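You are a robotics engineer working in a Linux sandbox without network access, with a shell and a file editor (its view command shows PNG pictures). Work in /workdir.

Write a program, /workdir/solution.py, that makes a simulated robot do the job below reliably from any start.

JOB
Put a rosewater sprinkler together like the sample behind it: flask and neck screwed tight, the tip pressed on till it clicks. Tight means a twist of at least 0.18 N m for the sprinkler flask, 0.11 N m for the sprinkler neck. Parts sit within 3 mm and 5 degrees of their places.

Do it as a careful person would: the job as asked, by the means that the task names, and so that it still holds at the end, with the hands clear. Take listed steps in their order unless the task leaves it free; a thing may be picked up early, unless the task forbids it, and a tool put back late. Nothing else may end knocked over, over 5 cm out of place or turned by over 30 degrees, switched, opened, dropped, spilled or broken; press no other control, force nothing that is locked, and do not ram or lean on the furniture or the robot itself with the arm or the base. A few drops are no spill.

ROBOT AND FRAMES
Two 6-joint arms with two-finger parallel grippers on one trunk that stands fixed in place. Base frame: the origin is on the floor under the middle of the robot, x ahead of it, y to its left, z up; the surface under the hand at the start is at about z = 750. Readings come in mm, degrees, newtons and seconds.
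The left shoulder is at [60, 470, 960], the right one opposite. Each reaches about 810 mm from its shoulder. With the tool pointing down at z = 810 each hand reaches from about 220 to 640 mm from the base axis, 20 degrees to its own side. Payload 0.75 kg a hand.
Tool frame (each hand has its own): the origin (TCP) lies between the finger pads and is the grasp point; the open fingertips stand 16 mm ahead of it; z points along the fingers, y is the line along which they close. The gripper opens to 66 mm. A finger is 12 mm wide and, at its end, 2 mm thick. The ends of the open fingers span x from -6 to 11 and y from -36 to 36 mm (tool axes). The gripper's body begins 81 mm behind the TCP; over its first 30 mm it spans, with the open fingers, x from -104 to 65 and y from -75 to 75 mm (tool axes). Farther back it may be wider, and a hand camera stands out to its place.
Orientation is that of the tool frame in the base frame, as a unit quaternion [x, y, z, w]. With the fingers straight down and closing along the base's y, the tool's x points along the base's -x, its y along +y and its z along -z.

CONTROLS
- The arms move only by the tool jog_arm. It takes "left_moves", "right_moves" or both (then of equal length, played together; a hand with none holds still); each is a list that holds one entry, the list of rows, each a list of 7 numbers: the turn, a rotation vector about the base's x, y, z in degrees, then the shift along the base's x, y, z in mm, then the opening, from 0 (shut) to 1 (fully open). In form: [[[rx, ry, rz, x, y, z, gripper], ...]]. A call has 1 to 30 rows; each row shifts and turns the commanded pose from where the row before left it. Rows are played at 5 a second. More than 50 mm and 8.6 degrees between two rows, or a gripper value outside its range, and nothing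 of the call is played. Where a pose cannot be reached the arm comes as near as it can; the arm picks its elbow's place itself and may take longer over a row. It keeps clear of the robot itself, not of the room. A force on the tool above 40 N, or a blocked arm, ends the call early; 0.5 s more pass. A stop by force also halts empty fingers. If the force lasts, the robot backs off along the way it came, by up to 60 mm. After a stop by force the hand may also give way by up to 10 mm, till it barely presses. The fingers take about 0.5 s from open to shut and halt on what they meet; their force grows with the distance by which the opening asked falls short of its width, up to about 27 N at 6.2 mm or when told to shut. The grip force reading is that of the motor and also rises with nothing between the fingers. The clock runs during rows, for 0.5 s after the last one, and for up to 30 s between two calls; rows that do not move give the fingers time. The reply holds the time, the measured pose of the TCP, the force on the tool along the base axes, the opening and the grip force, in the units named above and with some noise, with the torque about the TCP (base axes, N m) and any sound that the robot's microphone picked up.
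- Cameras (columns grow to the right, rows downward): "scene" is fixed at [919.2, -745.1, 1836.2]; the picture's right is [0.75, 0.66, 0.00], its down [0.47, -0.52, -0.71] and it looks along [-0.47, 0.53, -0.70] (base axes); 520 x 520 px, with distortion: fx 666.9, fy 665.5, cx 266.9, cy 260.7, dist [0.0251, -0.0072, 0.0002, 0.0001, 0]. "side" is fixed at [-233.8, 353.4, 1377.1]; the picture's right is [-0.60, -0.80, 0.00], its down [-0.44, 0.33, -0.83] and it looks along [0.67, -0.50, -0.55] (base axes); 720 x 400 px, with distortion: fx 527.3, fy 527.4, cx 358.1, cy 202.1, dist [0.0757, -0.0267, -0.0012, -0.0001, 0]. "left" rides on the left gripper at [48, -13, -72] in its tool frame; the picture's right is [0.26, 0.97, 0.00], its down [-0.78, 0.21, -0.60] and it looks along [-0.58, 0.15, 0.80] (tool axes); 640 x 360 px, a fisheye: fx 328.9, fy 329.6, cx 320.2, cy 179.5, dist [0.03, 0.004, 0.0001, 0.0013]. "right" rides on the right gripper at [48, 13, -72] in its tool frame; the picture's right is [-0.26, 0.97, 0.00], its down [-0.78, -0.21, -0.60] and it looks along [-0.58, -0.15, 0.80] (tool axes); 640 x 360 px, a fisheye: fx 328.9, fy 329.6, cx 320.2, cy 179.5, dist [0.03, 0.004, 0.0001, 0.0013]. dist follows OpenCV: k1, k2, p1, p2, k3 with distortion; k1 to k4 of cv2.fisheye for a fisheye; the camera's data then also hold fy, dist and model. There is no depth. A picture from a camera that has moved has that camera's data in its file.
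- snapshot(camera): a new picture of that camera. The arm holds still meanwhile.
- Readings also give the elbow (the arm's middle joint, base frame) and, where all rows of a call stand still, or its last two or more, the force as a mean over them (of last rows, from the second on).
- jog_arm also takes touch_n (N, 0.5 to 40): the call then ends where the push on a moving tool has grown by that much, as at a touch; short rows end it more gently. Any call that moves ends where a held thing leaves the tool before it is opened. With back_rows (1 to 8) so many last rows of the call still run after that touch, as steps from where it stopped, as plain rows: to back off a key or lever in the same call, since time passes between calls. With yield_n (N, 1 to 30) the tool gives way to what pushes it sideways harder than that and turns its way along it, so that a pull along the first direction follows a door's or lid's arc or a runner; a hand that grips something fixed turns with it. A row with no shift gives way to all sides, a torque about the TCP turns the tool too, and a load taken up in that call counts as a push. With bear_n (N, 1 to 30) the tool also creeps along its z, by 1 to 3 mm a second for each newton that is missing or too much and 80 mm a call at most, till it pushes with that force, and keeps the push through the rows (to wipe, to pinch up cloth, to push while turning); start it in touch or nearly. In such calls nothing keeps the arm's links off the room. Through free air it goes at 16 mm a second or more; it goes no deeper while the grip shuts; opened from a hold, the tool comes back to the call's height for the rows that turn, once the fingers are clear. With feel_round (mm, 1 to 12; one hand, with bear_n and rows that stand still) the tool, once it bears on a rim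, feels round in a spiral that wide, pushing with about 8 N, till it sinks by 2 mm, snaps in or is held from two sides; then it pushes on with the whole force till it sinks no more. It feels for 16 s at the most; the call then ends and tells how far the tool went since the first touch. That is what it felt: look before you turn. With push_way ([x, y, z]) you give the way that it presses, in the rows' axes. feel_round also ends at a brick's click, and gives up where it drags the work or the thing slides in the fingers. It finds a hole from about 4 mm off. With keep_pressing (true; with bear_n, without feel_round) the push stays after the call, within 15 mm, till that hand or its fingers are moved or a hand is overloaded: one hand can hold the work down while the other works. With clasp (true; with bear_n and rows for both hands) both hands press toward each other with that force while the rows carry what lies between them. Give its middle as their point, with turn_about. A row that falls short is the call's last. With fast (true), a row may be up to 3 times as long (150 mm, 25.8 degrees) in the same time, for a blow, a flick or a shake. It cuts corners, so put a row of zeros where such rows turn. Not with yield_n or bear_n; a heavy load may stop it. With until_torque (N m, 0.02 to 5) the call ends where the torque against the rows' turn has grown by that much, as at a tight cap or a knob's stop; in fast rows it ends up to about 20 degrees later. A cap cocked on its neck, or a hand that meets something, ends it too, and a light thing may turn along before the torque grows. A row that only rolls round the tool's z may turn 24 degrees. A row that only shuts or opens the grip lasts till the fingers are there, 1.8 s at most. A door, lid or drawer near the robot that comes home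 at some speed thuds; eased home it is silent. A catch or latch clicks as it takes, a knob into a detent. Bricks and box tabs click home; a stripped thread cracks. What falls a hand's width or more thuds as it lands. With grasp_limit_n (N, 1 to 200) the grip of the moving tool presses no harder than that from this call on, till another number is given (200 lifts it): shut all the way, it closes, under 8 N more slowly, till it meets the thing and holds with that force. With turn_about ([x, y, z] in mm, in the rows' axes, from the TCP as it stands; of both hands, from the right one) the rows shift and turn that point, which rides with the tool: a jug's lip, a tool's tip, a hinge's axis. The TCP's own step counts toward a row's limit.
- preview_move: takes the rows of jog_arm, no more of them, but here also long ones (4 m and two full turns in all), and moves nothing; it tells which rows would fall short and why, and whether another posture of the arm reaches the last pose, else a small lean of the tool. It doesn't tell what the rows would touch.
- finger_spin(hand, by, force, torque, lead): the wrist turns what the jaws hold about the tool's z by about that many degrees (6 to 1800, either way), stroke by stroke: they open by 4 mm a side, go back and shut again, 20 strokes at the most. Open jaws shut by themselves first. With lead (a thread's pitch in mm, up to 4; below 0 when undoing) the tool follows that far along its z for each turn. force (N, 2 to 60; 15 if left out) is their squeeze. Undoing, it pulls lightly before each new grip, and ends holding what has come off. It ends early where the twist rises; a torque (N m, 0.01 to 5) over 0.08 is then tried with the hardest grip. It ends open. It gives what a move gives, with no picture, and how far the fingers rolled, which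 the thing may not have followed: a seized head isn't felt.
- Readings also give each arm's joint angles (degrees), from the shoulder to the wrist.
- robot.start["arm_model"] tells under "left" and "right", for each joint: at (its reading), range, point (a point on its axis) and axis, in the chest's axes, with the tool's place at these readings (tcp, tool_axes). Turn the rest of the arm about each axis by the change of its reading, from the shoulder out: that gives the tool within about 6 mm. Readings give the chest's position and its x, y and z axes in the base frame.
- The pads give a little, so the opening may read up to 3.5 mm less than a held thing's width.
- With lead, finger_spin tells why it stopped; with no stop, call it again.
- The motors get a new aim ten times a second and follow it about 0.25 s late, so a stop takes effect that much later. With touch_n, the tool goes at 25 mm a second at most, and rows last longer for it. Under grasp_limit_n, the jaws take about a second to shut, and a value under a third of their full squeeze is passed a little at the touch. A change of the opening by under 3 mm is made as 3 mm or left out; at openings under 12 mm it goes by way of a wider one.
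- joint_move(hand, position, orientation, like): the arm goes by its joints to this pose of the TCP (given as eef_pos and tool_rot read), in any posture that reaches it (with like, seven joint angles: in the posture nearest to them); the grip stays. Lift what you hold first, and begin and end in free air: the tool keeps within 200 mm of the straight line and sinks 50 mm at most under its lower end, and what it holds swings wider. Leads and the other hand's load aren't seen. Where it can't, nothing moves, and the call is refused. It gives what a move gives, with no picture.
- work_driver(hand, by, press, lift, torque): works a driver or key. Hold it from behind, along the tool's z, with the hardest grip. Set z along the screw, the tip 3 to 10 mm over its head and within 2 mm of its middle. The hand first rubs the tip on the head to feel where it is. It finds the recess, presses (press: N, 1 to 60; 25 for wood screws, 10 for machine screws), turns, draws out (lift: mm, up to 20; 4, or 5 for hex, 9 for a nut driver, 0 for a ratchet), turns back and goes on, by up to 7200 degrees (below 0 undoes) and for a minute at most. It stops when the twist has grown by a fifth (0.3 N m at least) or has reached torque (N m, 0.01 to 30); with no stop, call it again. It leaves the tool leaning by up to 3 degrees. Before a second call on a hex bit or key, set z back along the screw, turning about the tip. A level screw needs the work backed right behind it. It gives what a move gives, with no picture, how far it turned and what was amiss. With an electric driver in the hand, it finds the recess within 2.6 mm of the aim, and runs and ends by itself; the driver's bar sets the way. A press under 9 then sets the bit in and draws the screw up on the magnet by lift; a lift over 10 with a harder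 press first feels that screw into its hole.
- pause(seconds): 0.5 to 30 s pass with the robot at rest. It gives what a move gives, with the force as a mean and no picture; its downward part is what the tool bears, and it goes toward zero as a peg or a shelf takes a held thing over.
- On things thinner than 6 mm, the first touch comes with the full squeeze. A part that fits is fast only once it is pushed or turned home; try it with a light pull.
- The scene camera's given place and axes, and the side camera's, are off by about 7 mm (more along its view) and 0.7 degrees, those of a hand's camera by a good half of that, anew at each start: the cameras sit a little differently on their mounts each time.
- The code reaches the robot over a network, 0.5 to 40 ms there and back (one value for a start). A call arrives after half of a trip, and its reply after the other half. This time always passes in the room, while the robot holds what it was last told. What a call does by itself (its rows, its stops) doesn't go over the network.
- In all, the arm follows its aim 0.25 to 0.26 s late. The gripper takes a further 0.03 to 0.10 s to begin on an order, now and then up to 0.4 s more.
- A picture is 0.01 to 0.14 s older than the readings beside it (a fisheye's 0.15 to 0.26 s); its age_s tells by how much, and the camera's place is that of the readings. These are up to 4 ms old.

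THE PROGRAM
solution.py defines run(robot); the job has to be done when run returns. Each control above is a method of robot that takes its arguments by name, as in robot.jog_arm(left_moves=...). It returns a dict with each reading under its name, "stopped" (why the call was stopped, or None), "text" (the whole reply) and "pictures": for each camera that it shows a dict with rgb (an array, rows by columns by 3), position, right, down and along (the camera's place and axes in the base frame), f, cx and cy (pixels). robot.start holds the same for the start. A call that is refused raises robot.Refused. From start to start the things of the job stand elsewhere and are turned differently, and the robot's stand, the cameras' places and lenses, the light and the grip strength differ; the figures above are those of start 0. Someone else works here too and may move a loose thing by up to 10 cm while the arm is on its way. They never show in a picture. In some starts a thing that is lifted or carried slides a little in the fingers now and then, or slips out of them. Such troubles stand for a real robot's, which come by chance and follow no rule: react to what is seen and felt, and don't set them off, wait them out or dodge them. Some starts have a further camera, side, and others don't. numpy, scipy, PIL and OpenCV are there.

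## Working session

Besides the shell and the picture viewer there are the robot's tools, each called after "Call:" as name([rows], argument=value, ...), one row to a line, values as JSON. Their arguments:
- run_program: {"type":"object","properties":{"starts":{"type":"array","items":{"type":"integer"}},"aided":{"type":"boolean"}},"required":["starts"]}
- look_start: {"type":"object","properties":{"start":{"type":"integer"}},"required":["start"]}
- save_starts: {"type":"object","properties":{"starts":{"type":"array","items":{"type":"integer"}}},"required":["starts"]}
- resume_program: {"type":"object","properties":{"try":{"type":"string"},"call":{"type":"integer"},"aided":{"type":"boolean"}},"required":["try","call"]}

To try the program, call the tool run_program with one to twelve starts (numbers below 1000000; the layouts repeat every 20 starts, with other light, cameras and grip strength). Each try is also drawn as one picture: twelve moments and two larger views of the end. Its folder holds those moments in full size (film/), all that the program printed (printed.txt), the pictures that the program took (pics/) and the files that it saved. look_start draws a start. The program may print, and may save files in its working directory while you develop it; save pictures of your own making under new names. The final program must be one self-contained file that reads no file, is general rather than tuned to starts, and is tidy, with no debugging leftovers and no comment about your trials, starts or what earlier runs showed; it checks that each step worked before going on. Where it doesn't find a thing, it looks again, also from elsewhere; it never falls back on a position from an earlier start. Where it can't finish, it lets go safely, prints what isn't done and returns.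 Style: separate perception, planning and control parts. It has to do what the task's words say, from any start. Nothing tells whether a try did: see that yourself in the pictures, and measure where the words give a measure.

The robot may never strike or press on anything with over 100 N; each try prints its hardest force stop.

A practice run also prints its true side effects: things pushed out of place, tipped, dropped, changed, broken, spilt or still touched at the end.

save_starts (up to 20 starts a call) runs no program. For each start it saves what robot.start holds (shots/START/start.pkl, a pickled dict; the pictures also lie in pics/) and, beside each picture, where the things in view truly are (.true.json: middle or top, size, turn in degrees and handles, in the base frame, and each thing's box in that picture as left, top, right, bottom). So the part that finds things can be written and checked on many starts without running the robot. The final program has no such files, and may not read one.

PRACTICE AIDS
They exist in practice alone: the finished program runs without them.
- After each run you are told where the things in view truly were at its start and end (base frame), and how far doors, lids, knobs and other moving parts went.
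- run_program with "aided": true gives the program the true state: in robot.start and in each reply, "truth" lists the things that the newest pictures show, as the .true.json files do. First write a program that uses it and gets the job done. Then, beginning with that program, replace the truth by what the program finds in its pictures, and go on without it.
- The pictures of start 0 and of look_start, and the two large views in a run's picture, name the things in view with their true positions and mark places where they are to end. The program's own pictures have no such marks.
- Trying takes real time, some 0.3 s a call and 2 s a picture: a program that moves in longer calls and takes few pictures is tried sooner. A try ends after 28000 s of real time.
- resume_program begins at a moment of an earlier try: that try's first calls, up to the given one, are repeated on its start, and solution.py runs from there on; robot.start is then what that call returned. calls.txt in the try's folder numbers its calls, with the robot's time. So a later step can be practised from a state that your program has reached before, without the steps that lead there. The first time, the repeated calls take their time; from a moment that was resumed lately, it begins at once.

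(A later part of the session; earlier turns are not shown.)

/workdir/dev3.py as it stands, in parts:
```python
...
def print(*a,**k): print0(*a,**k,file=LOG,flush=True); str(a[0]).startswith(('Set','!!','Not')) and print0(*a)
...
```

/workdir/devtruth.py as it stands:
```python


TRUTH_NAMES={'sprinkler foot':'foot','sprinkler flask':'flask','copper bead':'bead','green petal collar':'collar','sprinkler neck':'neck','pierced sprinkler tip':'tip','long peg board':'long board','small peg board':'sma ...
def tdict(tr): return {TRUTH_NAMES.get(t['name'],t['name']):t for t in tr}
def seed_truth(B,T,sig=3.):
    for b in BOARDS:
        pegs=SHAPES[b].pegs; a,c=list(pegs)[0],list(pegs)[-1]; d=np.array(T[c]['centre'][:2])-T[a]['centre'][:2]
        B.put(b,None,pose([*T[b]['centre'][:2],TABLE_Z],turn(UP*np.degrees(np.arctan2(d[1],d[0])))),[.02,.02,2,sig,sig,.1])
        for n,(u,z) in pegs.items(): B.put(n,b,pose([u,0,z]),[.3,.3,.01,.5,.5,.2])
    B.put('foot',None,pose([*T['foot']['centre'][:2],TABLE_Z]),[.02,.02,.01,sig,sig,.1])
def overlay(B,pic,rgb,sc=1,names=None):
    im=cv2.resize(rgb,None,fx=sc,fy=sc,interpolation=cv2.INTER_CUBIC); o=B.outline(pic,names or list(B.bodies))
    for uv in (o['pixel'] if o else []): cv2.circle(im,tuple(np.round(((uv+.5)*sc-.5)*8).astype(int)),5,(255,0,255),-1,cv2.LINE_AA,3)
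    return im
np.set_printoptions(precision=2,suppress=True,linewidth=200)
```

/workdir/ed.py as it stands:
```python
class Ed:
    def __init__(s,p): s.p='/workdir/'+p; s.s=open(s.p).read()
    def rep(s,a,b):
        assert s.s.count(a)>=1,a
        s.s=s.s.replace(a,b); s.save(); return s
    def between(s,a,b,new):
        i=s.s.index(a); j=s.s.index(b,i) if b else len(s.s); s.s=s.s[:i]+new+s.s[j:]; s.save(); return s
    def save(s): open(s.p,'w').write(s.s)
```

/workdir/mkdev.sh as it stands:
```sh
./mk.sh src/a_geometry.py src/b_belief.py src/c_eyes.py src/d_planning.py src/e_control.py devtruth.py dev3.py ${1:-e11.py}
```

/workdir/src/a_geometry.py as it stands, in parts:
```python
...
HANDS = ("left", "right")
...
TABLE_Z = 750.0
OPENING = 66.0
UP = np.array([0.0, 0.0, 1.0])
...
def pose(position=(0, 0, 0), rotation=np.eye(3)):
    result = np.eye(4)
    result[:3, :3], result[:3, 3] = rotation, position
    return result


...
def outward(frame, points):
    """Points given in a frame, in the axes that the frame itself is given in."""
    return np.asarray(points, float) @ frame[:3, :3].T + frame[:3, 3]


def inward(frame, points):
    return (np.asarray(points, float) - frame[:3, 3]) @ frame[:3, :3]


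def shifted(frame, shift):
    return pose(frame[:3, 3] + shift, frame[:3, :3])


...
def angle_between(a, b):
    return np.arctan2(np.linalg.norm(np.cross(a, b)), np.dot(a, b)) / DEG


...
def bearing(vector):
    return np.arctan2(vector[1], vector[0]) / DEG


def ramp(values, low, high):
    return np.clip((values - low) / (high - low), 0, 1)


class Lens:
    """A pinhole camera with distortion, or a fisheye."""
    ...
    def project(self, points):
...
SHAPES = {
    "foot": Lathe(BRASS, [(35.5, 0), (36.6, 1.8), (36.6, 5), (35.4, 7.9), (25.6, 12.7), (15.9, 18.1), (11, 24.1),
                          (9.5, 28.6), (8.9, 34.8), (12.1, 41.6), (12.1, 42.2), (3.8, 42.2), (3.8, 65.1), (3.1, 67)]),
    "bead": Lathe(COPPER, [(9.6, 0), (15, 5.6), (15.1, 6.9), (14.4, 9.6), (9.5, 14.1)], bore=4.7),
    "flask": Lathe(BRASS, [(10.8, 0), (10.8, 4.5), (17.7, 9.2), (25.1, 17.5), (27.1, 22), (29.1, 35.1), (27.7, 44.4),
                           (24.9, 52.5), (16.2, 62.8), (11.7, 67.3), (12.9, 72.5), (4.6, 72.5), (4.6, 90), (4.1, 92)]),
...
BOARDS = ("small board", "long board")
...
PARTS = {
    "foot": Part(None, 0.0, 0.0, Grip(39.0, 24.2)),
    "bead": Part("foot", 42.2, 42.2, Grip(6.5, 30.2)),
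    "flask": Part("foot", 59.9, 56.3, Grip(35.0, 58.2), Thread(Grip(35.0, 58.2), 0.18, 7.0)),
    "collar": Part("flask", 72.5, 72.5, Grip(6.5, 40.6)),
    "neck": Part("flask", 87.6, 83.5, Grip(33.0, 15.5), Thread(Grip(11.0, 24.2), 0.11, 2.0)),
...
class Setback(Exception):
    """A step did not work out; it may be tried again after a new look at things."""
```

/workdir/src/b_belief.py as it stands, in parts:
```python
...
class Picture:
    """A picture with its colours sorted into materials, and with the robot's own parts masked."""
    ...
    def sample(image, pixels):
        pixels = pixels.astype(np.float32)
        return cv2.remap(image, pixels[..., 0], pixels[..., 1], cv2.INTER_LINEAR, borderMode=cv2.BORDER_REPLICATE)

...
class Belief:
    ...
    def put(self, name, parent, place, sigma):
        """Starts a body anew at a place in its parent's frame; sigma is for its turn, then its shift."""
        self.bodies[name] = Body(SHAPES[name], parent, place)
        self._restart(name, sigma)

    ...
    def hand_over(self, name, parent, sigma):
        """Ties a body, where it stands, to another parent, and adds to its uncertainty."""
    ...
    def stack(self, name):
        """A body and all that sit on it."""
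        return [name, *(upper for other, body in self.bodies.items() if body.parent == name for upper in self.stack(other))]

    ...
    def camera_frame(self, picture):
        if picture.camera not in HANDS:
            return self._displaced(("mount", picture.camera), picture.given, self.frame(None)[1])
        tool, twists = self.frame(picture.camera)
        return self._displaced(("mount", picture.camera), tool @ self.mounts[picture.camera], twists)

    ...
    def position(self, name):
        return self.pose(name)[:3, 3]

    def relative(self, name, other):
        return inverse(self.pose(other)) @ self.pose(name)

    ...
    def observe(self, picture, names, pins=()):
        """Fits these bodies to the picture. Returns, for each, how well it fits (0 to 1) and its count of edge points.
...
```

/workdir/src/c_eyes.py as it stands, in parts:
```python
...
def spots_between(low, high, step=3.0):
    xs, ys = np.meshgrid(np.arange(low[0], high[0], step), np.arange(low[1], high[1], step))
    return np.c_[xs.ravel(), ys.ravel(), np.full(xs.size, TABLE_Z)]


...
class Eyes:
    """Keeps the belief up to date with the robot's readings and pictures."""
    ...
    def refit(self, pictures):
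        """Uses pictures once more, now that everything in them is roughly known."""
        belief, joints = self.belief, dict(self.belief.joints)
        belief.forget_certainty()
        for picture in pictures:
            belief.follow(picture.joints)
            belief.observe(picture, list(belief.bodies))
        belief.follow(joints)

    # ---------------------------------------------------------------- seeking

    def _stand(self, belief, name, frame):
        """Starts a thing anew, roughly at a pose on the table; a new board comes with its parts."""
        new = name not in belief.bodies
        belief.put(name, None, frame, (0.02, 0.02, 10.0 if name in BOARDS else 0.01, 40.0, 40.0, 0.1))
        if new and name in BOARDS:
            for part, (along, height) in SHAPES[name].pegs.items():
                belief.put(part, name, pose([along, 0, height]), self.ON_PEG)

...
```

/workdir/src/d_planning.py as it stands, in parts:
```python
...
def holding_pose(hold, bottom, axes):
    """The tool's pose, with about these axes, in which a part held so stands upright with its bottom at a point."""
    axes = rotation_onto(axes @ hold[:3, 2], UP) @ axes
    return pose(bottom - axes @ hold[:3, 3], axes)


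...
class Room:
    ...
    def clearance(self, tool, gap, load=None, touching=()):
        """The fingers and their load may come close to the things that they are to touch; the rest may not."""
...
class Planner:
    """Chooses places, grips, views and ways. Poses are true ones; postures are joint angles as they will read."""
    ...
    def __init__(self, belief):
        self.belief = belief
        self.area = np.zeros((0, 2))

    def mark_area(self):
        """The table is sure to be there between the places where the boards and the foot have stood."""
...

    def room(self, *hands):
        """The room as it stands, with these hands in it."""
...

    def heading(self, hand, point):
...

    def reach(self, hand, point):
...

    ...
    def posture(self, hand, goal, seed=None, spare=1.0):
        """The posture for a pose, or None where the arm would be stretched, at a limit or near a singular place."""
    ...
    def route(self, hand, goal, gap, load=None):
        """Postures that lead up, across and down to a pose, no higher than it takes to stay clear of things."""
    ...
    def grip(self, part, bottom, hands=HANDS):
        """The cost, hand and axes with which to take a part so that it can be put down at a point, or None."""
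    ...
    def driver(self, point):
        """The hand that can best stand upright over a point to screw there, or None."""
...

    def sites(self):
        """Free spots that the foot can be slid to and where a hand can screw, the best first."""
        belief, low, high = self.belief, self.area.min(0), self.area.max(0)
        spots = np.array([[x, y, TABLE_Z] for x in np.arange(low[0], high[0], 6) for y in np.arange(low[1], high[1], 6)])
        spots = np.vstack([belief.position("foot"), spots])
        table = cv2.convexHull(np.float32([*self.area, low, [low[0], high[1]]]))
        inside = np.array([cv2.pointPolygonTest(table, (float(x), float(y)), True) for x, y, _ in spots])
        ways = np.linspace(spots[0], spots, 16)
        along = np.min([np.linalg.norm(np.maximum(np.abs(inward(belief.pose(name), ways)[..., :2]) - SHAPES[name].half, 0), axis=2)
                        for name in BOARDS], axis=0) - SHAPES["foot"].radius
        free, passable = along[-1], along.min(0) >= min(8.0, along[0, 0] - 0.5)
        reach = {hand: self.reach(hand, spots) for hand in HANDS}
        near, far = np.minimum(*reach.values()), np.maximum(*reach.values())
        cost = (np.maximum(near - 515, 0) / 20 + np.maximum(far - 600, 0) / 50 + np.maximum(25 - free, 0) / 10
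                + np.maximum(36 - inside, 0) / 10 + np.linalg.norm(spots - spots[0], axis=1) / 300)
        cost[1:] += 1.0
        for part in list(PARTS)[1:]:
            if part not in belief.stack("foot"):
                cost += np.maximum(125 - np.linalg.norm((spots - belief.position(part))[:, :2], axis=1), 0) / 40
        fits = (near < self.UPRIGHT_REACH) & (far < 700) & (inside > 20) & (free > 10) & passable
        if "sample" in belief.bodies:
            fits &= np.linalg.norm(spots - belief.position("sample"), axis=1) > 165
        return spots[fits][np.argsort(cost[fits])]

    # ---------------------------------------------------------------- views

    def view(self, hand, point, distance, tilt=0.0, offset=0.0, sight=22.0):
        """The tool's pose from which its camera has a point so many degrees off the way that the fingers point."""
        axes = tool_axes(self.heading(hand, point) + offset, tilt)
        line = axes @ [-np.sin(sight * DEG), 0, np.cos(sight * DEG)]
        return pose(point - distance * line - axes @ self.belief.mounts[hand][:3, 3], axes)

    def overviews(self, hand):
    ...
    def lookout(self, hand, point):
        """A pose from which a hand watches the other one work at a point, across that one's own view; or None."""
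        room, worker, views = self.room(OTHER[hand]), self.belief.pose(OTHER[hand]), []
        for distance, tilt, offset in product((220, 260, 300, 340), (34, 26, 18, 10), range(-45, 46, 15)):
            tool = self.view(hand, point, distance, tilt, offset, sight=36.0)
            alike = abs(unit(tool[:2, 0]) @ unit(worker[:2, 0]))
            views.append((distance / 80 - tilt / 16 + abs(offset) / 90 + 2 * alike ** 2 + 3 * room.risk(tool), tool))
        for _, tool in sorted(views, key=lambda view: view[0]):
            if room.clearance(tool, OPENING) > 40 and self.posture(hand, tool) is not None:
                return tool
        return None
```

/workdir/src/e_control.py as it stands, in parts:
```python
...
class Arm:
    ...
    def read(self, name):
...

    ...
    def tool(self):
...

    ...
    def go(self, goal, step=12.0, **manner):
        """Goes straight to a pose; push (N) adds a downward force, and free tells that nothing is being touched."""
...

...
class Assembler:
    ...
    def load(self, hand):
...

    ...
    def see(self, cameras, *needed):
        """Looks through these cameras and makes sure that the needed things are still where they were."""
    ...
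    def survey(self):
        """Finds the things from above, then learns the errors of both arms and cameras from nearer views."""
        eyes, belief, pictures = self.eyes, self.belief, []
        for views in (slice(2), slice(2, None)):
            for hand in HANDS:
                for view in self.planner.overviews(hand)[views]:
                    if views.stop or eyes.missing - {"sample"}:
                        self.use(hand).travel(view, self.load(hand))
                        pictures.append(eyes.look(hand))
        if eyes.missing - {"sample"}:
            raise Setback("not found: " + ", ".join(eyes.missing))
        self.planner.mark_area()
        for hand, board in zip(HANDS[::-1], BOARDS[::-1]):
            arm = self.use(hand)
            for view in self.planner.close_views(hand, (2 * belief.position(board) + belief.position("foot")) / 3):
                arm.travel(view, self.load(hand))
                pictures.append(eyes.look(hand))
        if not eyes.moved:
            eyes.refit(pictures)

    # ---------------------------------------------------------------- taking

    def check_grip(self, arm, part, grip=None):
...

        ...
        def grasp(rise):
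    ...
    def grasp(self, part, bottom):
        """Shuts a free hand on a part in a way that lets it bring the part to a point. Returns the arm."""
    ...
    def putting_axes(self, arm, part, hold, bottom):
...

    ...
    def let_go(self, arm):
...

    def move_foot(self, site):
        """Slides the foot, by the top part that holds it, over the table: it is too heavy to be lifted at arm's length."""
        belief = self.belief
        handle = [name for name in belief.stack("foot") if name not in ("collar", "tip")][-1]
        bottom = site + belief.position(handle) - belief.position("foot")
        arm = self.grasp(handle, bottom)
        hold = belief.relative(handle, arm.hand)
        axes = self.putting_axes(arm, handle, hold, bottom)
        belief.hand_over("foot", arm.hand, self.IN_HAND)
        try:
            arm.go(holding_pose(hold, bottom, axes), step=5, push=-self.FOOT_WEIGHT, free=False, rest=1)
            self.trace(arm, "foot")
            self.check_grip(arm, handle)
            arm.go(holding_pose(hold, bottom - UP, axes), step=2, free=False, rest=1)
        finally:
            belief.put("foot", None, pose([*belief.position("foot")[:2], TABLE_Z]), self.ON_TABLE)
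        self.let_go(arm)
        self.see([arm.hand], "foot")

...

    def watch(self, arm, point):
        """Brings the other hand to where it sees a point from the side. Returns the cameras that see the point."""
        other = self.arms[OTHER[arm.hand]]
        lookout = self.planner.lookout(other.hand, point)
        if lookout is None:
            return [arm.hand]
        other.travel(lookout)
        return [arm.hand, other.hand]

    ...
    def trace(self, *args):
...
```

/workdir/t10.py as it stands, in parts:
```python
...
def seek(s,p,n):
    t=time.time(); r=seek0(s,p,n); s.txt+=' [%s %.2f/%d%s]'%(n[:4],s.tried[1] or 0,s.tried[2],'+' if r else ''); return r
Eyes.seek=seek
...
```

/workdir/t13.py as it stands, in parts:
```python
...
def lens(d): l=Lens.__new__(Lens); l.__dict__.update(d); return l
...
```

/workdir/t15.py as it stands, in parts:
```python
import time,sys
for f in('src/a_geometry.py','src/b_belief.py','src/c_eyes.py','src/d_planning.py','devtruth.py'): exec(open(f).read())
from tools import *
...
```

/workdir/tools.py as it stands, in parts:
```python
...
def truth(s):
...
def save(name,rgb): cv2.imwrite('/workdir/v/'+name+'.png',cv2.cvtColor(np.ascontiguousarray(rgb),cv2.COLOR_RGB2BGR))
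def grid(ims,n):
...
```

View /workdir/v/a.png

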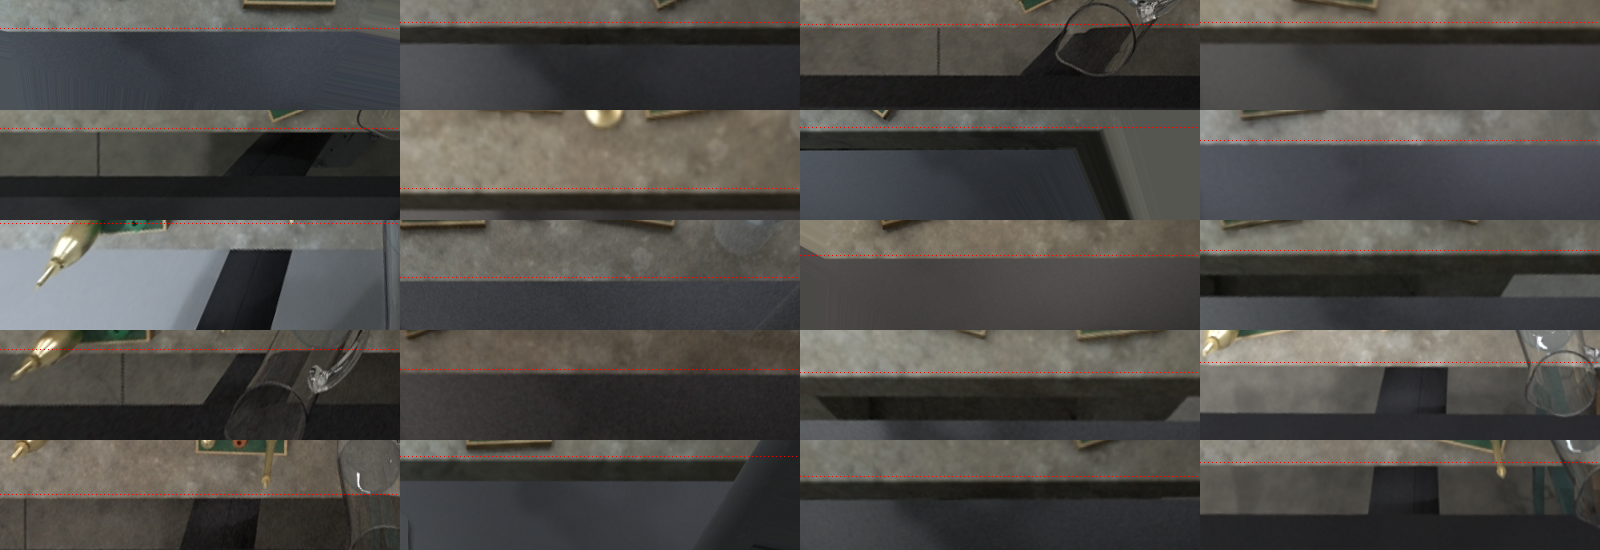

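```bash
cd /workdir && export OMP_NUM_THREADS=1 && python - <<'EOF'
from ed import Ed
e=Ed('src/c_eyes.py')
e.rep('''    # ---------------------------------------------------------------- seeking
''','''    def table_edge(self, inside):
        """How near to the robot the table reaches: the first line across it, seen from a place known to be on it."""
        picture = self.picture("scene")
        self.belief.observe(picture, list(self.belief.bodies))
        xs = np.arange(inside + 6, inside - 200, -2.0)
        points = np.array([[[x, y, TABLE_Z] for y in range(-300, 300, 10)] for x in xs])
        colours = picture.sample(picture.colour, picture.lens.project(inward(self.belief.camera_frame(picture)[0], points)))
        change = np.linalg.norm(np.median(colours[6:] - colours[:-6], axis=1), axis=1)
        return xs[np.argmax(change > 2.2) + 3]

    # ---------------------------------------------------------------- seeking
''')
e=Ed('src/d_planning.py')
e.rep('''        self.area = np.zeros((0, 2))
''','''        self.area, self.table_edge = np.zeros((0, 2)), np.inf
''')
e.between('''    def sites(self):''','''    # ---------------------------------------------------------------- views''','''    def _leeway(self, spots):
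        """How far a foot at these spots is from the boards."""
        gaps = [np.maximum(np.abs(inward(self.belief.pose(name), spots)[..., :2]) - SHAPES[name].half, 0) for name in BOARDS]
        return np.linalg.norm(gaps, axis=-1).min(0) - SHAPES["foot"].radius

    def _slide_lengths(self, start, spots):
        """The lengths of the foot's straight ways to some spots; endless where a board is in the way."""
        leeway = self._leeway(np.linspace(start, spots, 16))
        return np.where(leeway.min(0) >= min(8.0, leeway[0, 0] - 0.5), np.linalg.norm(spots - start, axis=1), np.inf)

    def slide(self):
        """The foot's way, as two points, to the best free spot where a hand can screw; None if there is no such spot."""
        belief, start, high = self.belief, self.belief.position("foot"), self.area.max(0)
        low = np.minimum(self.area.min(0), [self.table_edge + 10, np.inf])
        table = cv2.convexHull(np.float32([*self.area, low, [low[0], high[1]]]))
        spots = np.vstack([start, spots_between(low, high, 6.0)])
        inside = np.array([cv2.pointPolygonTest(table, (float(x), float(y)), True) for x, y, _ in spots])
        free, reaches = self._leeway(spots), [self.reach(hand, spots) for hand in HANDS]
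        near, far = np.min(reaches, axis=0), np.max(reaches, axis=0)
        cost = (np.maximum(near - 515, 0) / 20 + np.maximum(far - 600, 0) / 50 + np.maximum(25 - free, 0) / 10
                + np.maximum(45 - inside, 0) / 12)
        cost[1:] += 1.0
        for name in set(belief.bodies) - {*BOARDS, *belief.stack("foot")}:
            distance = np.linalg.norm((spots - belief.position(name))[:, :2], axis=1)
            cost += np.where(distance < (165 if name == "sample" else 55), np.inf, np.maximum(125 - distance, 0) / 40)
        fits = (near < self.UPRIGHT_REACH) & (far < 700) & (inside > 20) & (free > 10) & np.isfinite(cost)
        if not fits.any():
            return None
        bends = np.vstack([start, spots[(inside > 0) & (free > 8) & (free < 30)][::7]])
        lengths = self._slide_lengths(start, bends)[:, None] + [self._slide_lengths(bend, spots[fits]) for bend in bends]
        lengths[1:] += 30
        total = cost[fits] + lengths / 300
        bend, site = np.unravel_index(total.argmin(), total.shape)
        return [bends[bend], spots[fits][site]] if np.isfinite(total.min()) else None

''')
e.rep('''            if room.clearance(tool, OPENING) > 40 and self.posture(hand, tool) is not None:
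''','''            if room.clearance(tool, OPENING) > 40 and self.posture(hand, tool) is not None and self.route(hand, tool, OPENING):
''')
e=Ed('src/e_control.py')
e.rep('''        if not eyes.moved:
            eyes.refit(pictures)
''','''        if not eyes.moved:
            eyes.refit(pictures)
        if self.planner.table_edge == np.inf:
            self.planner.table_edge = eyes.table_edge(self.planner.area[:, 0].min())
''')
e.between('''    def move_foot(self, site):''','''    def watch(''','''    def move_foot(self, way):
        """Slides the foot, by the top part that holds it, over the table: it is too heavy to be lifted at arm's length."""
        belief = self.belief
        handle = [name for name in belief.stack("foot") if name not in ("collar", "tip")][-1]
        bend, bottom = np.array(way) + belief.position(handle) - belief.position("foot")
        arm = self.grasp(handle, bottom)
        hold = belief.relative(handle, arm.hand)
        goal = holding_pose(hold, bottom, self.putting_axes(arm, handle, hold, bottom))
        belief.hand_over("foot", arm.hand, self.IN_HAND)
        try:
            for stage in (holding_pose(hold, bend, arm.tool[:3, :3]), goal):
                arm.go(stage, step=5, push=-self.FOOT_WEIGHT, free=False, rest=1)
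                self.trace(arm, "foot")
                self.check_grip(arm, handle)
            arm.go(shifted(goal, -UP), step=2, free=False, rest=1)
        finally:
            belief.put("foot", None, pose([*belief.position("foot")[:2], TABLE_Z]), self.ON_TABLE)
        self.let_go(arm)
        self.see([arm.hand], "foot")

    def site_foot(self):
        """Brings the foot to where the hands can work on it. Once it bears parts, it is moved only if it has to be."""
        place, way = self.belief.position("foot"), self.planner.slide()
        if self.planner.driver(place) and (len(self.belief.stack("foot")) > 1 or way is None):
            return
        if way is None:
            raise Setback("there is no room in reach for the foot")
        if np.linalg.norm(way[-1] - place) > 10:
            self.move_foot(way)

''')
EOF
cat > t8.py <<'EOF'
import time,sys
for f in('src/a_geometry.py','src/b_belief.py','src/c_eyes.py','src/d_planning.py','devtruth.py'): exec(open(f).read())
from tools import *
class Fake:
    def snapshot(s,camera): return s.r
for s in (map(int,sys.argv[1:]) if sys.argv[1:] else range(20)):
    S=load(s); T=tdict(list(truth(s).values())); F=Fake(); F.start=F.r=S; E=Eyes(F); B=E.belief; seed_truth(B,T); P=Planner(B); P.mark_area(); t=time.time()
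    B.put('sample',None,pose([*T['sample']['centre'][:2],750]),[.1]*6); P.table_edge=E.table_edge(P.area[:,0].min()); seed_truth(B,T)
    if s==8: B.put('foot',None,pose([569,88,750]),[.1]*6); P.mark_area()
    way=P.slide(); t1=time.time()-t
    if way is None: print(s,'no site'); continue
    site=way[1]; out='%2d edge %d move %3d+%3d site %d,%d L%d R%d'%(s,P.table_edge,np.linalg.norm(way[0]-B.position('foot')),np.linalg.norm(site-way[0]),*site[:2],P.reach('left',site),P.reach('right',site))
    for n,p in PARTS.items():
        bottom=site if n=='foot' else B.position(p.base)+p.loose*UP
        g=P.grip(n,bottom); out+=' | %s '%n[:4]+('%s%2d/%4d %.1f'%(g[1][0],angle_between(g[2][:,2],-UP)+.5,(bearing(g[2][:,1])-90-P.heading(g[1],B.position(n))+180)%360-180,g[0]) if g else 'NONE')
        B.put(n,p.base,pose(site if n=='foot' else p.home*UP),[.1]*6)
    print(out,'%.1f %.1fs'%(t1,time.time()-t))
EOF
python t8.py
```

```text
 0 edge 260 move   0+ 59 site 354,48 L514 R596 | foot l 0/ -40 0.3 | bead r12/-120 1.9 | flas l 0/ -40 0.3 | coll l 0/  20 0.2 | neck r20/ -40 2.9 | tip r20/   0 1.9 0.4 4.0s
 1 edge 259 move   0+115 site 353,48 L513 R595 | foot r20/   0 1.0 | bead r12/ -80 1.7 | flas l 0/ -40 0.3 | coll l 0/   0 0.0 | neck r12/   0 2.8 | tip l28/  20 2.1 0.3 3.7s
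 2 edge 261 move   0+128 site 331,63 L488 R598 | foot l 0/ -40 0.7 | bead r12/ -80 1.8 | flas l 0/ -40 0.3 | coll l 0/   0 0.0 | neck r20/ -80 3.0 | tip r20/   0 2.1 0.3 4.2s
 3 edge 259 move   0+112 site 317,-40 L571 R500 | foot r20/   0 1.0 | bead r12/-100 1.8 | flas l 0/   0 1.0 | coll l12/  20 1.0 | neck r 0/  40 0.3 | tip r20/  60 2.2 0.3 3.3s
 4 edge 259 move   0+132 site 329,-33 L570 R512 | foot r12/  20 0.9 | bead r12/ -80 1.7 | flas l 0/ -20 1.2 | coll l12/   0 0.7 | neck r 0/  20 0.4 | tip r 0/ -40 1.0 0.3 1.5s
 5 edge 258 move   0+ 80 site 340,-41 L583 R512 | foot r12/   0 0.6 | bead r12/-100 1.7 | flas l12/  20 1.8 | coll l12/   0 0.6 | neck r 0/  40 0.3 | tip r12/   0 0.6 0.4 1.6s
 6 edge 257 move   0+ 95 site 327,65 L484 R599 | foot l 0/ -20 1.2 | bead l28/ -20 3.7 | flas l 0/   0 1.4 | coll l 0/   0 0.3 | neck r12/ -40 3.6 | tip r20/   0 2.1 0.3 5.8s
 7 edge 262 move   0+102 site 310,69 L472 R594 | foot l 0/ -39 0.3 | bead l20/   0 1.8 | flas l 0/ -20 0.2 | coll l 0/  40 0.3 | neck r20/ -60 3.0 | tip l12/  60 2.0 0.3 5.1s
 8 edge 359 move  69+153 site 411,-66 L641 R535 | foot l28/   0 1.4 | bead r12/ -60 1.4 | flas l20/  20 3.2 | coll l28/  20 2.3 | neck r 0/  80 1.0 | tip r20/ 100 2.6 0.3 4.9s
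 9 edge 210 move   0+116 site 304,77 L462 R599 | foot l 0/ -20 0.2 | bead l20/ -20 1.7 | flas l 0/  20 0.5 | coll l 0/  40 0.3 | neck l36/   0 2.5 | tip l12/  20 1.1 0.3 3.6s
10 edge 258 move   0+123 site 334,-36 L575 R512 | foot r20/   0 1.0 | bead r12/ -80 1.8 | flas l 0/ -20 1.5 | coll l12/   0 0.6 | neck r 0/  40 0.3 | tip r12/   0 0.6 0.3 1.7s
11 edge 308 move   0+ 99 site 366,87 L490 R635 | foot l 0/ -60 0.6 | bead l20/ -20 3.1 | flas l 0/ -40 0.3 | coll l 0/ -20 0.2 | neck l36/   0 3.2 | tip r36/ -20 3.0 0.3 5.2s
12 edge 260 move   0+  0 site 447,109 L529 R696 | foot l 0/ -40 0.7 | bead l20/   0 1.7 | flas l 0/   0 0.3 | coll l12/  20 1.0 | neck l36/   0 3.4 | tip l12/   0 0.6 0.3 1.6s
13 edge 266 move   0+ 82 site 324,67 L482 R598 | foot l 0/   0 0.0 | bead r12/-120 1.9 | flas l 0/ -40 0.3 | coll l 0/ -20 0.2 | neck r20/-120 3.1 | tip r28/   0 1.4 0.3 4.3s
14 edge 309 move   0+145 site 367,-55 L609 R516 | foot r20/   0 1.0 | bead r12/-100 1.8 | flas l12/  20 2.3 | coll l20/   0 1.0 | neck r 0/  40 0.4 | tip r12/   0 0.6 0.3 2.6s
15 edge 257 move   0+129 site 315,129 L426 R651 | foot l 0/ -40 0.3 | bead l20/   0 1.0 | flas l 0/ -20 0.2 | coll l 0/   0 0.0 | neck l36/   0 2.5 | tip l 0/   0 0.0 0.3 1.9s
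16 edge 259 move   0+141 site 317,70 L474 R598 | foot l20/   0 1.0 | bead r12/-120 1.9 | flas l 0/ -40 0.3 | coll l 0/ -40 0.3 | neck r20/ -40 2.7 | tip r28/   0 1.4 0.3 4.6s
17 edge 306 move   0+168 site 364,-55 L607 R514 | foot l20/   0 1.0 | bead r12/-140 1.9 | flas l12/  20 2.5 | coll l20/   0 1.0 | neck r 0/  20 0.2 | tip r12/  20 0.9 0.3 2.4s
18 edge 259 move   0+ 81 site 347,-42 L587 R514 | foot r 0/  40 0.5 | bead r12/ -80 1.7 | flas l12/  20 1.9 | coll l12/   0 1.0 | neck r 0/  60 0.5 | tip r 0/ -20 0.9 0.3 1.4s
19 edge 259 move   0+116 site 341,61 L496 R600 | foot l 0/ -60 1.4 | bead r12/-140 2.1 | flas l 0/ -40 0.3 | coll l 0/ -20 0.2 | neck r20/ -60 3.0 | tip r20/   0 2.4 0.3 5.9s
```

```bash
cd /workdir && export OMP_NUM_THREADS=1 && cat > t15.py <<'EOF'
import time,sys
for f in('src/a_geometry.py','src/b_belief.py','src/c_eyes.py','src/d_planning.py','devtruth.py'): exec(open(f).read())
from tools import *
class Fake:
    def snapshot(s,camera): return s.r
ims=[]
for s in range(20):
    S=load(s); F=Fake(); F.start=F.r=S; E=Eyes(F); B=E.belief
    T=tdict(list(truth(s%20).values())); seed_truth(B,T,1.); B.put('sample',None,pose([*T['sample']['centre'][:2],750]),[.02,.02,.01,2,2,.1]); E.missing=set()
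    near=min(outward(B.pose(n),np.c_[SHAPES[n].corners,np.zeros(4)])[:,0].min() for n in BOARDS)
    e=E.table_edge(near); pic=E.picture('scene'); fits=B.observe(pic,list(B.bodies))
    print(s,'near %d'%near,'jug %d'%(T['jug']['centre'][0]-140),'edge %d'%e,' '.join('%s %.2f/%d'%(k[:4],*v) for k,v in fits.items() if k in(*BOARDS,'foot','sample')),B.mean[B.blocks['mount','scene']])
    if s in(7,13): ims.append(overlay(B,pic,S['pictures']['scene']['rgb'],1.5))
save('a',grid(ims,2))
EOF
python t15.py
```

```text
0 near 298 jug 260 edge 260 smal 0.42/46 long 0.27/65 foot 0.39/58 samp 0.38/142 [ 0.3   0.04  0.3   0.56 -5.42 -7.55]
1 near 281 jug 260 edge 259 smal 0.38/43 long 0.36/61 foot 0.40/54 samp 0.35/134 [-0.18  0.34 -0.15  2.28  1.88 -6.35]
2 near 287 jug 260 edge 263 smal 0.40/63 long 0.37/68 foot 0.28/70 samp 0.29/170 [  0.1    0.2   -0.67  -1.38   0.05 -11.03]
3 near 283 jug 260 edge 259 smal 0.44/76 long 0.37/66 foot 0.26/66 samp 0.34/156 [ 0.06  0.42 -0.24  3.38 -2.2  -9.93]
4 near 275 jug 260 edge 259 smal 0.39/46 long 0.37/66 foot 0.42/54 samp 0.38/126 [  0.25   0.52   0.22   2.1   -3.48 -14.34]
5 near 392 jug 260 edge 392 smal 0.34/53 long 0.37/79 foot 0.35/62 samp 0.38/143 [ -0.23   0.56   0.43   3.7    0.98 -11.93]
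6 near 271 jug 260 edge 257 smal 0.38/59 long 0.41/74 foot 0.30/60 samp 0.34/129 [ 0.23 -0.4   0.31 -2.11  2.62 -1.38]
7 near 262 jug 210 edge 262 smal 0.44/66 long 0.33/69 foot 0.36/64 samp 0.37/158 [ -0.47   0.25   0.23   2.36   2.68 -17.19]
8 near 391 jug 360 edge 359 smal 0.40/59 long 0.36/86 foot 0.35/66 samp 0.30/158 [ -0.22  -0.    -0.05   0.09  -2.25 -15.34]
9 near 342 jug 210 edge 210 smal 0.35/44 long 0.32/66 foot 0.42/56 samp 0.34/136 [ 0.52 -0.17  0.48  2.41 -3.84  1.42]
10 near 308 jug 260 edge 258 smal 0.39/59 long 0.28/64 foot 0.37/60 samp 0.34/131 [ 0.17 -0.02  0.5   2.88 -0.62  7.51]
11 near 346 jug 310 edge 308 smal 0.45/56 long 0.37/75 foot 0.43/64 samp 0.35/107 [ -0.16  -0.18   0.33   0.14   1.73 -16.33]
12 near 278 jug 260 edge 260 smal 0.37/46 long 0.32/58 foot 0.30/56 samp 0.32/140 [-0.39  0.02  0.53  1.99 -0.69  1.55]
13 near 282 jug 210 edge 268 smal 0.38/73 long 0.38/77 foot 0.34/76 samp 0.31/153 [ 0.28 -0.63  0.57 -1.79 -1.3   6.89]
14 near 371 jug 310 edge 309 smal 0.38/53 long 0.29/70 foot 0.32/60 samp 0.30/154 [  0.37   0.03   0.02  -2.4   -5.64 -15.25]
15 near 303 jug 260 edge 259 smal 0.35/56 long 0.41/73 foot 0.37/62 samp 0.35/150 [ 0.03 -0.12  0.21  0.02 -1.77  0.34]
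16 near 347 jug 260 edge 259 smal 0.32/28 long 0.25/36 foot 0.42/42 samp 0.39/102 [-0.29 -0.61  0.1  -3.94  2.2  -4.15]
17 near 318 jug 310 edge 308 smal 0.44/93 long 0.43/93 foot 0.37/88 samp 0.33/188 [-0.62 -0.59 -0.57 -4.48  4.49  6.14]
18 near 309 jug 260 edge 259 smal 0.35/49 long 0.39/69 foot 0.46/60 samp 0.37/130 [-0.45 -0.28  0.48  1.2  -1.29 -4.15]
19 near 283 jug 260 edge 259 smal 0.31/47 long 0.33/55 foot 0.23/60 samp 0.23/144 [-0.26 -0.18 -0.41 -1.17  2.65 -3.14]
```

View /workdir/v/a.png

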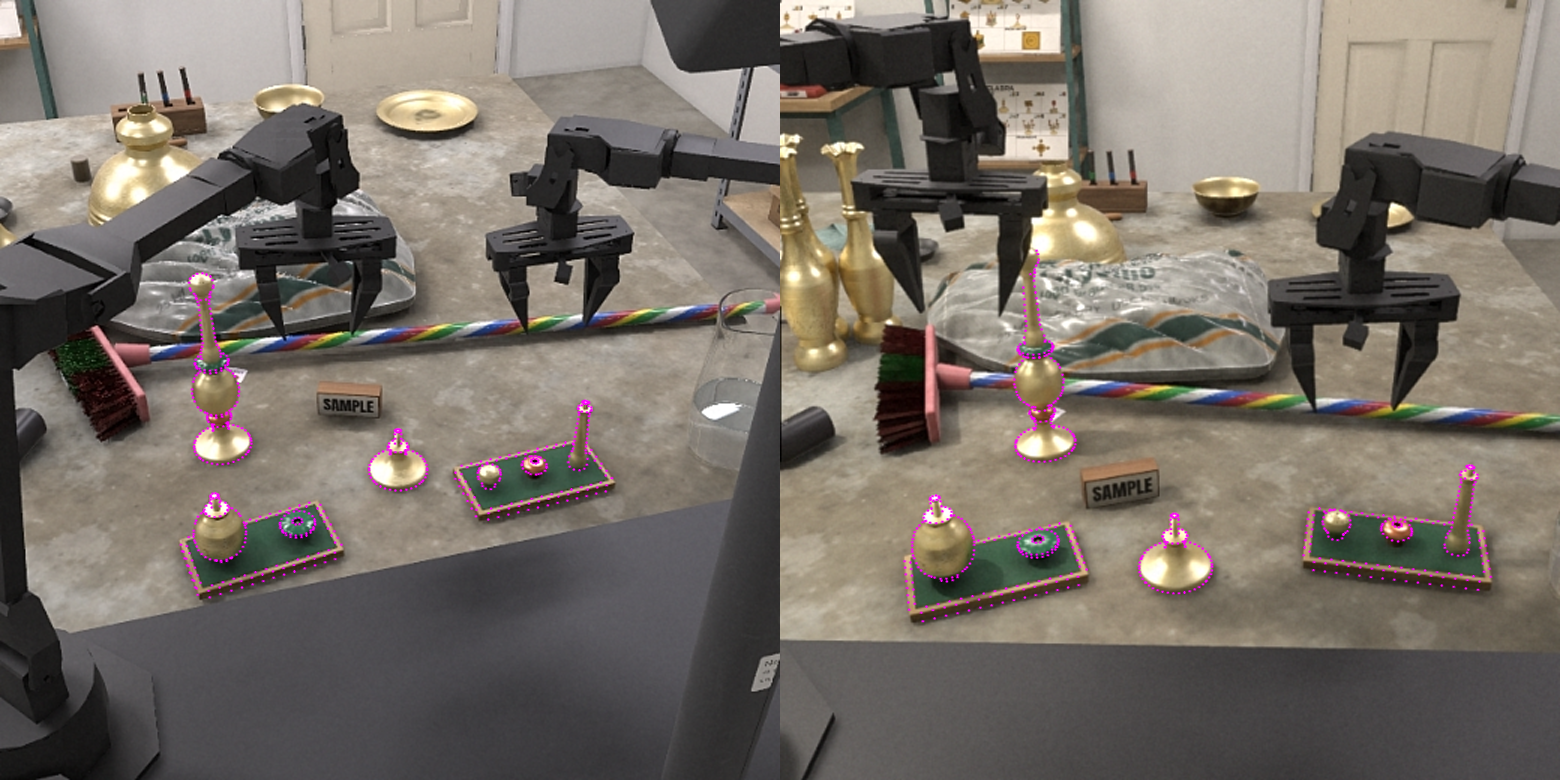

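```bash
cd /workdir && export OMP_NUM_THREADS=1 && python - <<'EOF'
from ed import Ed
e=Ed('src/c_eyes.py')
e.rep("xs = np.arange(inside + 6, inside - 200, -2.0)","xs = np.arange(inside, inside - 200, -2.0)")
e.rep("range(-300, 300, 10)","range(-380, 381, 10)")
e.rep('''        self.belief.observe(picture, list(self.belief.bodies))
        xs''','''        fits = self.belief.observe(picture, list(self.belief.bodies))
        if max(fits[name][0] for name in BOARDS) < self.GOOD_FIT:
            return inside
        xs''')
EOF
python t15.py | cut -c1-40 | tr '\n' ';'; cat > t13.py <<'EOF'
for f in('src/a_geometry.py','src/b_belief.py'): exec(open(f).read())
from tools import *
D={**pickle.load(open('/tmp/s1.pkl','rb')),**pickle.load(open('/tmp/s2.pkl','rb'))}
def lens(d): l=Lens.__new__(Lens); l.__dict__.update(d); return l
ims=[]
for s,d in list(D.items()):
  o='%d'%s
  for i in (0,2,3):
    L=lens(d['lens'][i]); pr=lambda n,p:L.project(inward(d['cams'][i],outward(d['poses'][n],p)))
    uv=pr('collar',[0,0,6]); rgb=d['rgbs'][i].astype(np.float32)
    smooth=np.log(cv2.GaussianBlur(rgb,(0,0),.8)+12); red=smooth[...,0]-smooth[...,1]; yellow=smooth[...,1]-smooth[...,2]; light=rgb.mean(2)
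    grey = (light > 60) & (rgb.max(2) < 245) & (np.abs(red - 0.03) < 0.1) & (np.abs(yellow - 0.1) < 0.11)
    red=red-np.median(red[grey]); g=-red
    felt=np.median(g[g>.2])
    ring=np.array([[14*np.cos(a),14*np.sin(a),10] for a in np.arange(0,6.28,.2)]); c=Picture.sample(g,pr('collar',ring)[None])[0]
    en=ramp(g/felt,1.3,1.65); en=cv2.morphologyEx(en,cv2.MORPH_CLOSE,cv2.getStructuringElement(cv2.MORPH_ELLIPSE,(7,7)))
    o+=' | felt %.2f p95 %.2f collar %.2f %.2f'%(felt,np.percentile(g[g>.2],85),*np.percentile(c,[25,60]))
    crop=lambda im:cv2.resize(cv2.getRectSubPix(im,(80,80),tuple(map(float,uv))),(130,130),interpolation=cv2.INTER_NEAREST)
    ims+=[crop(d['rgbs'][i]),crop(np.uint8(en*255))]
  print(o)
save('a',grid(ims,12))
EOF
python t13.py
```

```text
0 near 298 jug 260 edge 260 smal 0.42/46;1 near 281 jug 260 edge 259 smal 0.38/43;2 near 287 jug 260 edge 261 smal 0.40/63;3 near 283 jug 260 edge 259 smal 0.44/76;4 near 275 jug 260 edge 259 smal 0.39/46;5 near 392 jug 260 edge 260 smal 0.34/53;6 near 271 jug 260 edge 257 smal 0.38/59;7 near 262 jug 210 edge 256 smal 0.44/66;8 near 391 jug 360 edge 359 smal 0.40/59;9 near 342 jug 210 edge 210 smal 0.35/44;10 near 308 jug 260 edge 260 smal 0.39/5;11 near 346 jug 310 edge 308 smal 0.45/5;12 near 278 jug 260 edge 260 smal 0.37/4;13 near 282 jug 210 edge 268 smal 0.38/7;14 near 371 jug 310 edge 309 smal 0.38/5;15 near 303 jug 260 edge 259 smal 0.35/5;16 near 347 jug 260 edge 259 smal 0.32/2;17 near 318 jug 310 edge 308 smal 0.44/9;18 near 309 jug 260 edge 261 smal 0.35/4;19 near 283 jug 260 edge 257 smal 0.31/4;100 | felt 0.37 p95 0.42 collar 0.46 0.59 | felt 0.37 p95 0.43 collar 0.47 0.62 | felt 0.38 p95 0.47 collar 0.59 0.78
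101 | felt 0.36 p95 0.43 collar 0.40 0.61 | felt 0.36 p95 0.43 collar 0.45 0.56 | felt 0.37 p95 0.49 collar 0.63 0.79
102 | felt 0.37 p95 0.42 collar 0.44 0.57 | felt 0.36 p95 0.43 collar 0.52 0.67 | felt 0.38 p95 0.57 collar 0.62 0.75
103 | felt 0.37 p95 0.43 collar 0.50 0.70 | felt 0.36 p95 0.41 collar 0.35 0.66 | felt 0.37 p95 0.44 collar 0.76 0.82
104 | felt 0.37 p95 0.47 collar 0.46 0.63 | felt 0.37 p95 0.49 collar 0.44 0.65 | felt 0.37 p95 0.48 collar 0.70 0.80
105 | felt 0.36 p95 0.48 collar 0.49 0.62 | felt 0.36 p95 0.42 collar 0.43 0.69 | felt 0.37 p95 0.44 collar 0.52 0.72
106 | felt 0.37 p95 0.42 collar 0.41 0.56 | felt 0.36 p95 0.42 collar 0.31 0.59 | felt 0.37 p95 0.45 collar 0.72 0.80
107 | felt 0.37 p95 0.43 collar 0.40 0.60 | felt 0.36 p95 0.42 collar 0.28 0.59 | felt 0.38 p95 0.48 collar 0.62 0.80
108 | felt 0.37 p95 0.47 collar 0.52 0.65 | felt 0.37 p95 0.43 collar 0.43 0.68 | felt 0.38 p95 0.44 collar 0.70 0.79
109 | felt 0.37 p95 0.42 collar 0.37 0.54 | felt 0.36 p95 0.41 collar 0.49 0.58 | felt 0.38 p95 0.54 collar 0.59 0.77
110 | felt 0.37 p95 0.46 collar 0.35 0.59 | felt 0.36 p95 0.42 collar 0.39 0.64 | felt 0.38 p95 0.54 collar 0.65 0.81
111 | felt 0.37 p95 0.46 collar 0.40 0.58 | felt 0.37 p95 0.42 collar 0.44 0.62 | felt 0.38 p95 0.47 collar 0.65 0.77
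112 | felt 0.37 p95 0.42 collar 0.47 0.68 | felt 0.36 p95 0.41 collar 0.41 0.66 | felt 0.37 p95 0.43 collar 0.76 0.80
113 | felt 0.36 p95 0.43 collar 0.32 0.55 | felt 0.36 p95 0.41 collar 0.48 0.61 | felt 0.38 p95 0.48 collar 0.66 0.75
114 | felt 0.36 p95 0.42 collar 0.00 0.02 | felt 0.37 p95 0.43 collar 0.41 0.68 | felt 0.38 p95 0.46 collar 0.71 0.82
115 | felt 0.36 p95 0.42 collar 0.37 0.53 | felt 0.36 p95 0.41 collar 0.42 0.55 | felt 0.37 p95 0.43 collar 0.60 0.78
116 | felt 0.36 p95 0.42 collar 0.37 0.55 | felt 0.36 p95 0.41 collar 0.43 0.58 | felt 0.37 p95 0.47 collar 0.58 0.74
117 | felt 0.37 p95 0.50 collar 0.41 0.57 | felt 0.37 p95 0.43 collar 0.47 0.62 | felt 0.38 p95 0.56 collar 0.72 0.79
118 | felt 0.37 p95 0.44 collar 0.48 0.65 | felt 0.37 p95 0.42 collar 0.39 0.68 | felt 0.37 p95 0.46 collar 0.69 0.77
119 | felt 0.37 p95 0.41 collar 0.44 0.60 | felt 0.37 p95 0.42 collar 0.45 0.62 | felt 0.38 p95 0.57 collar 0.57 0.76
```

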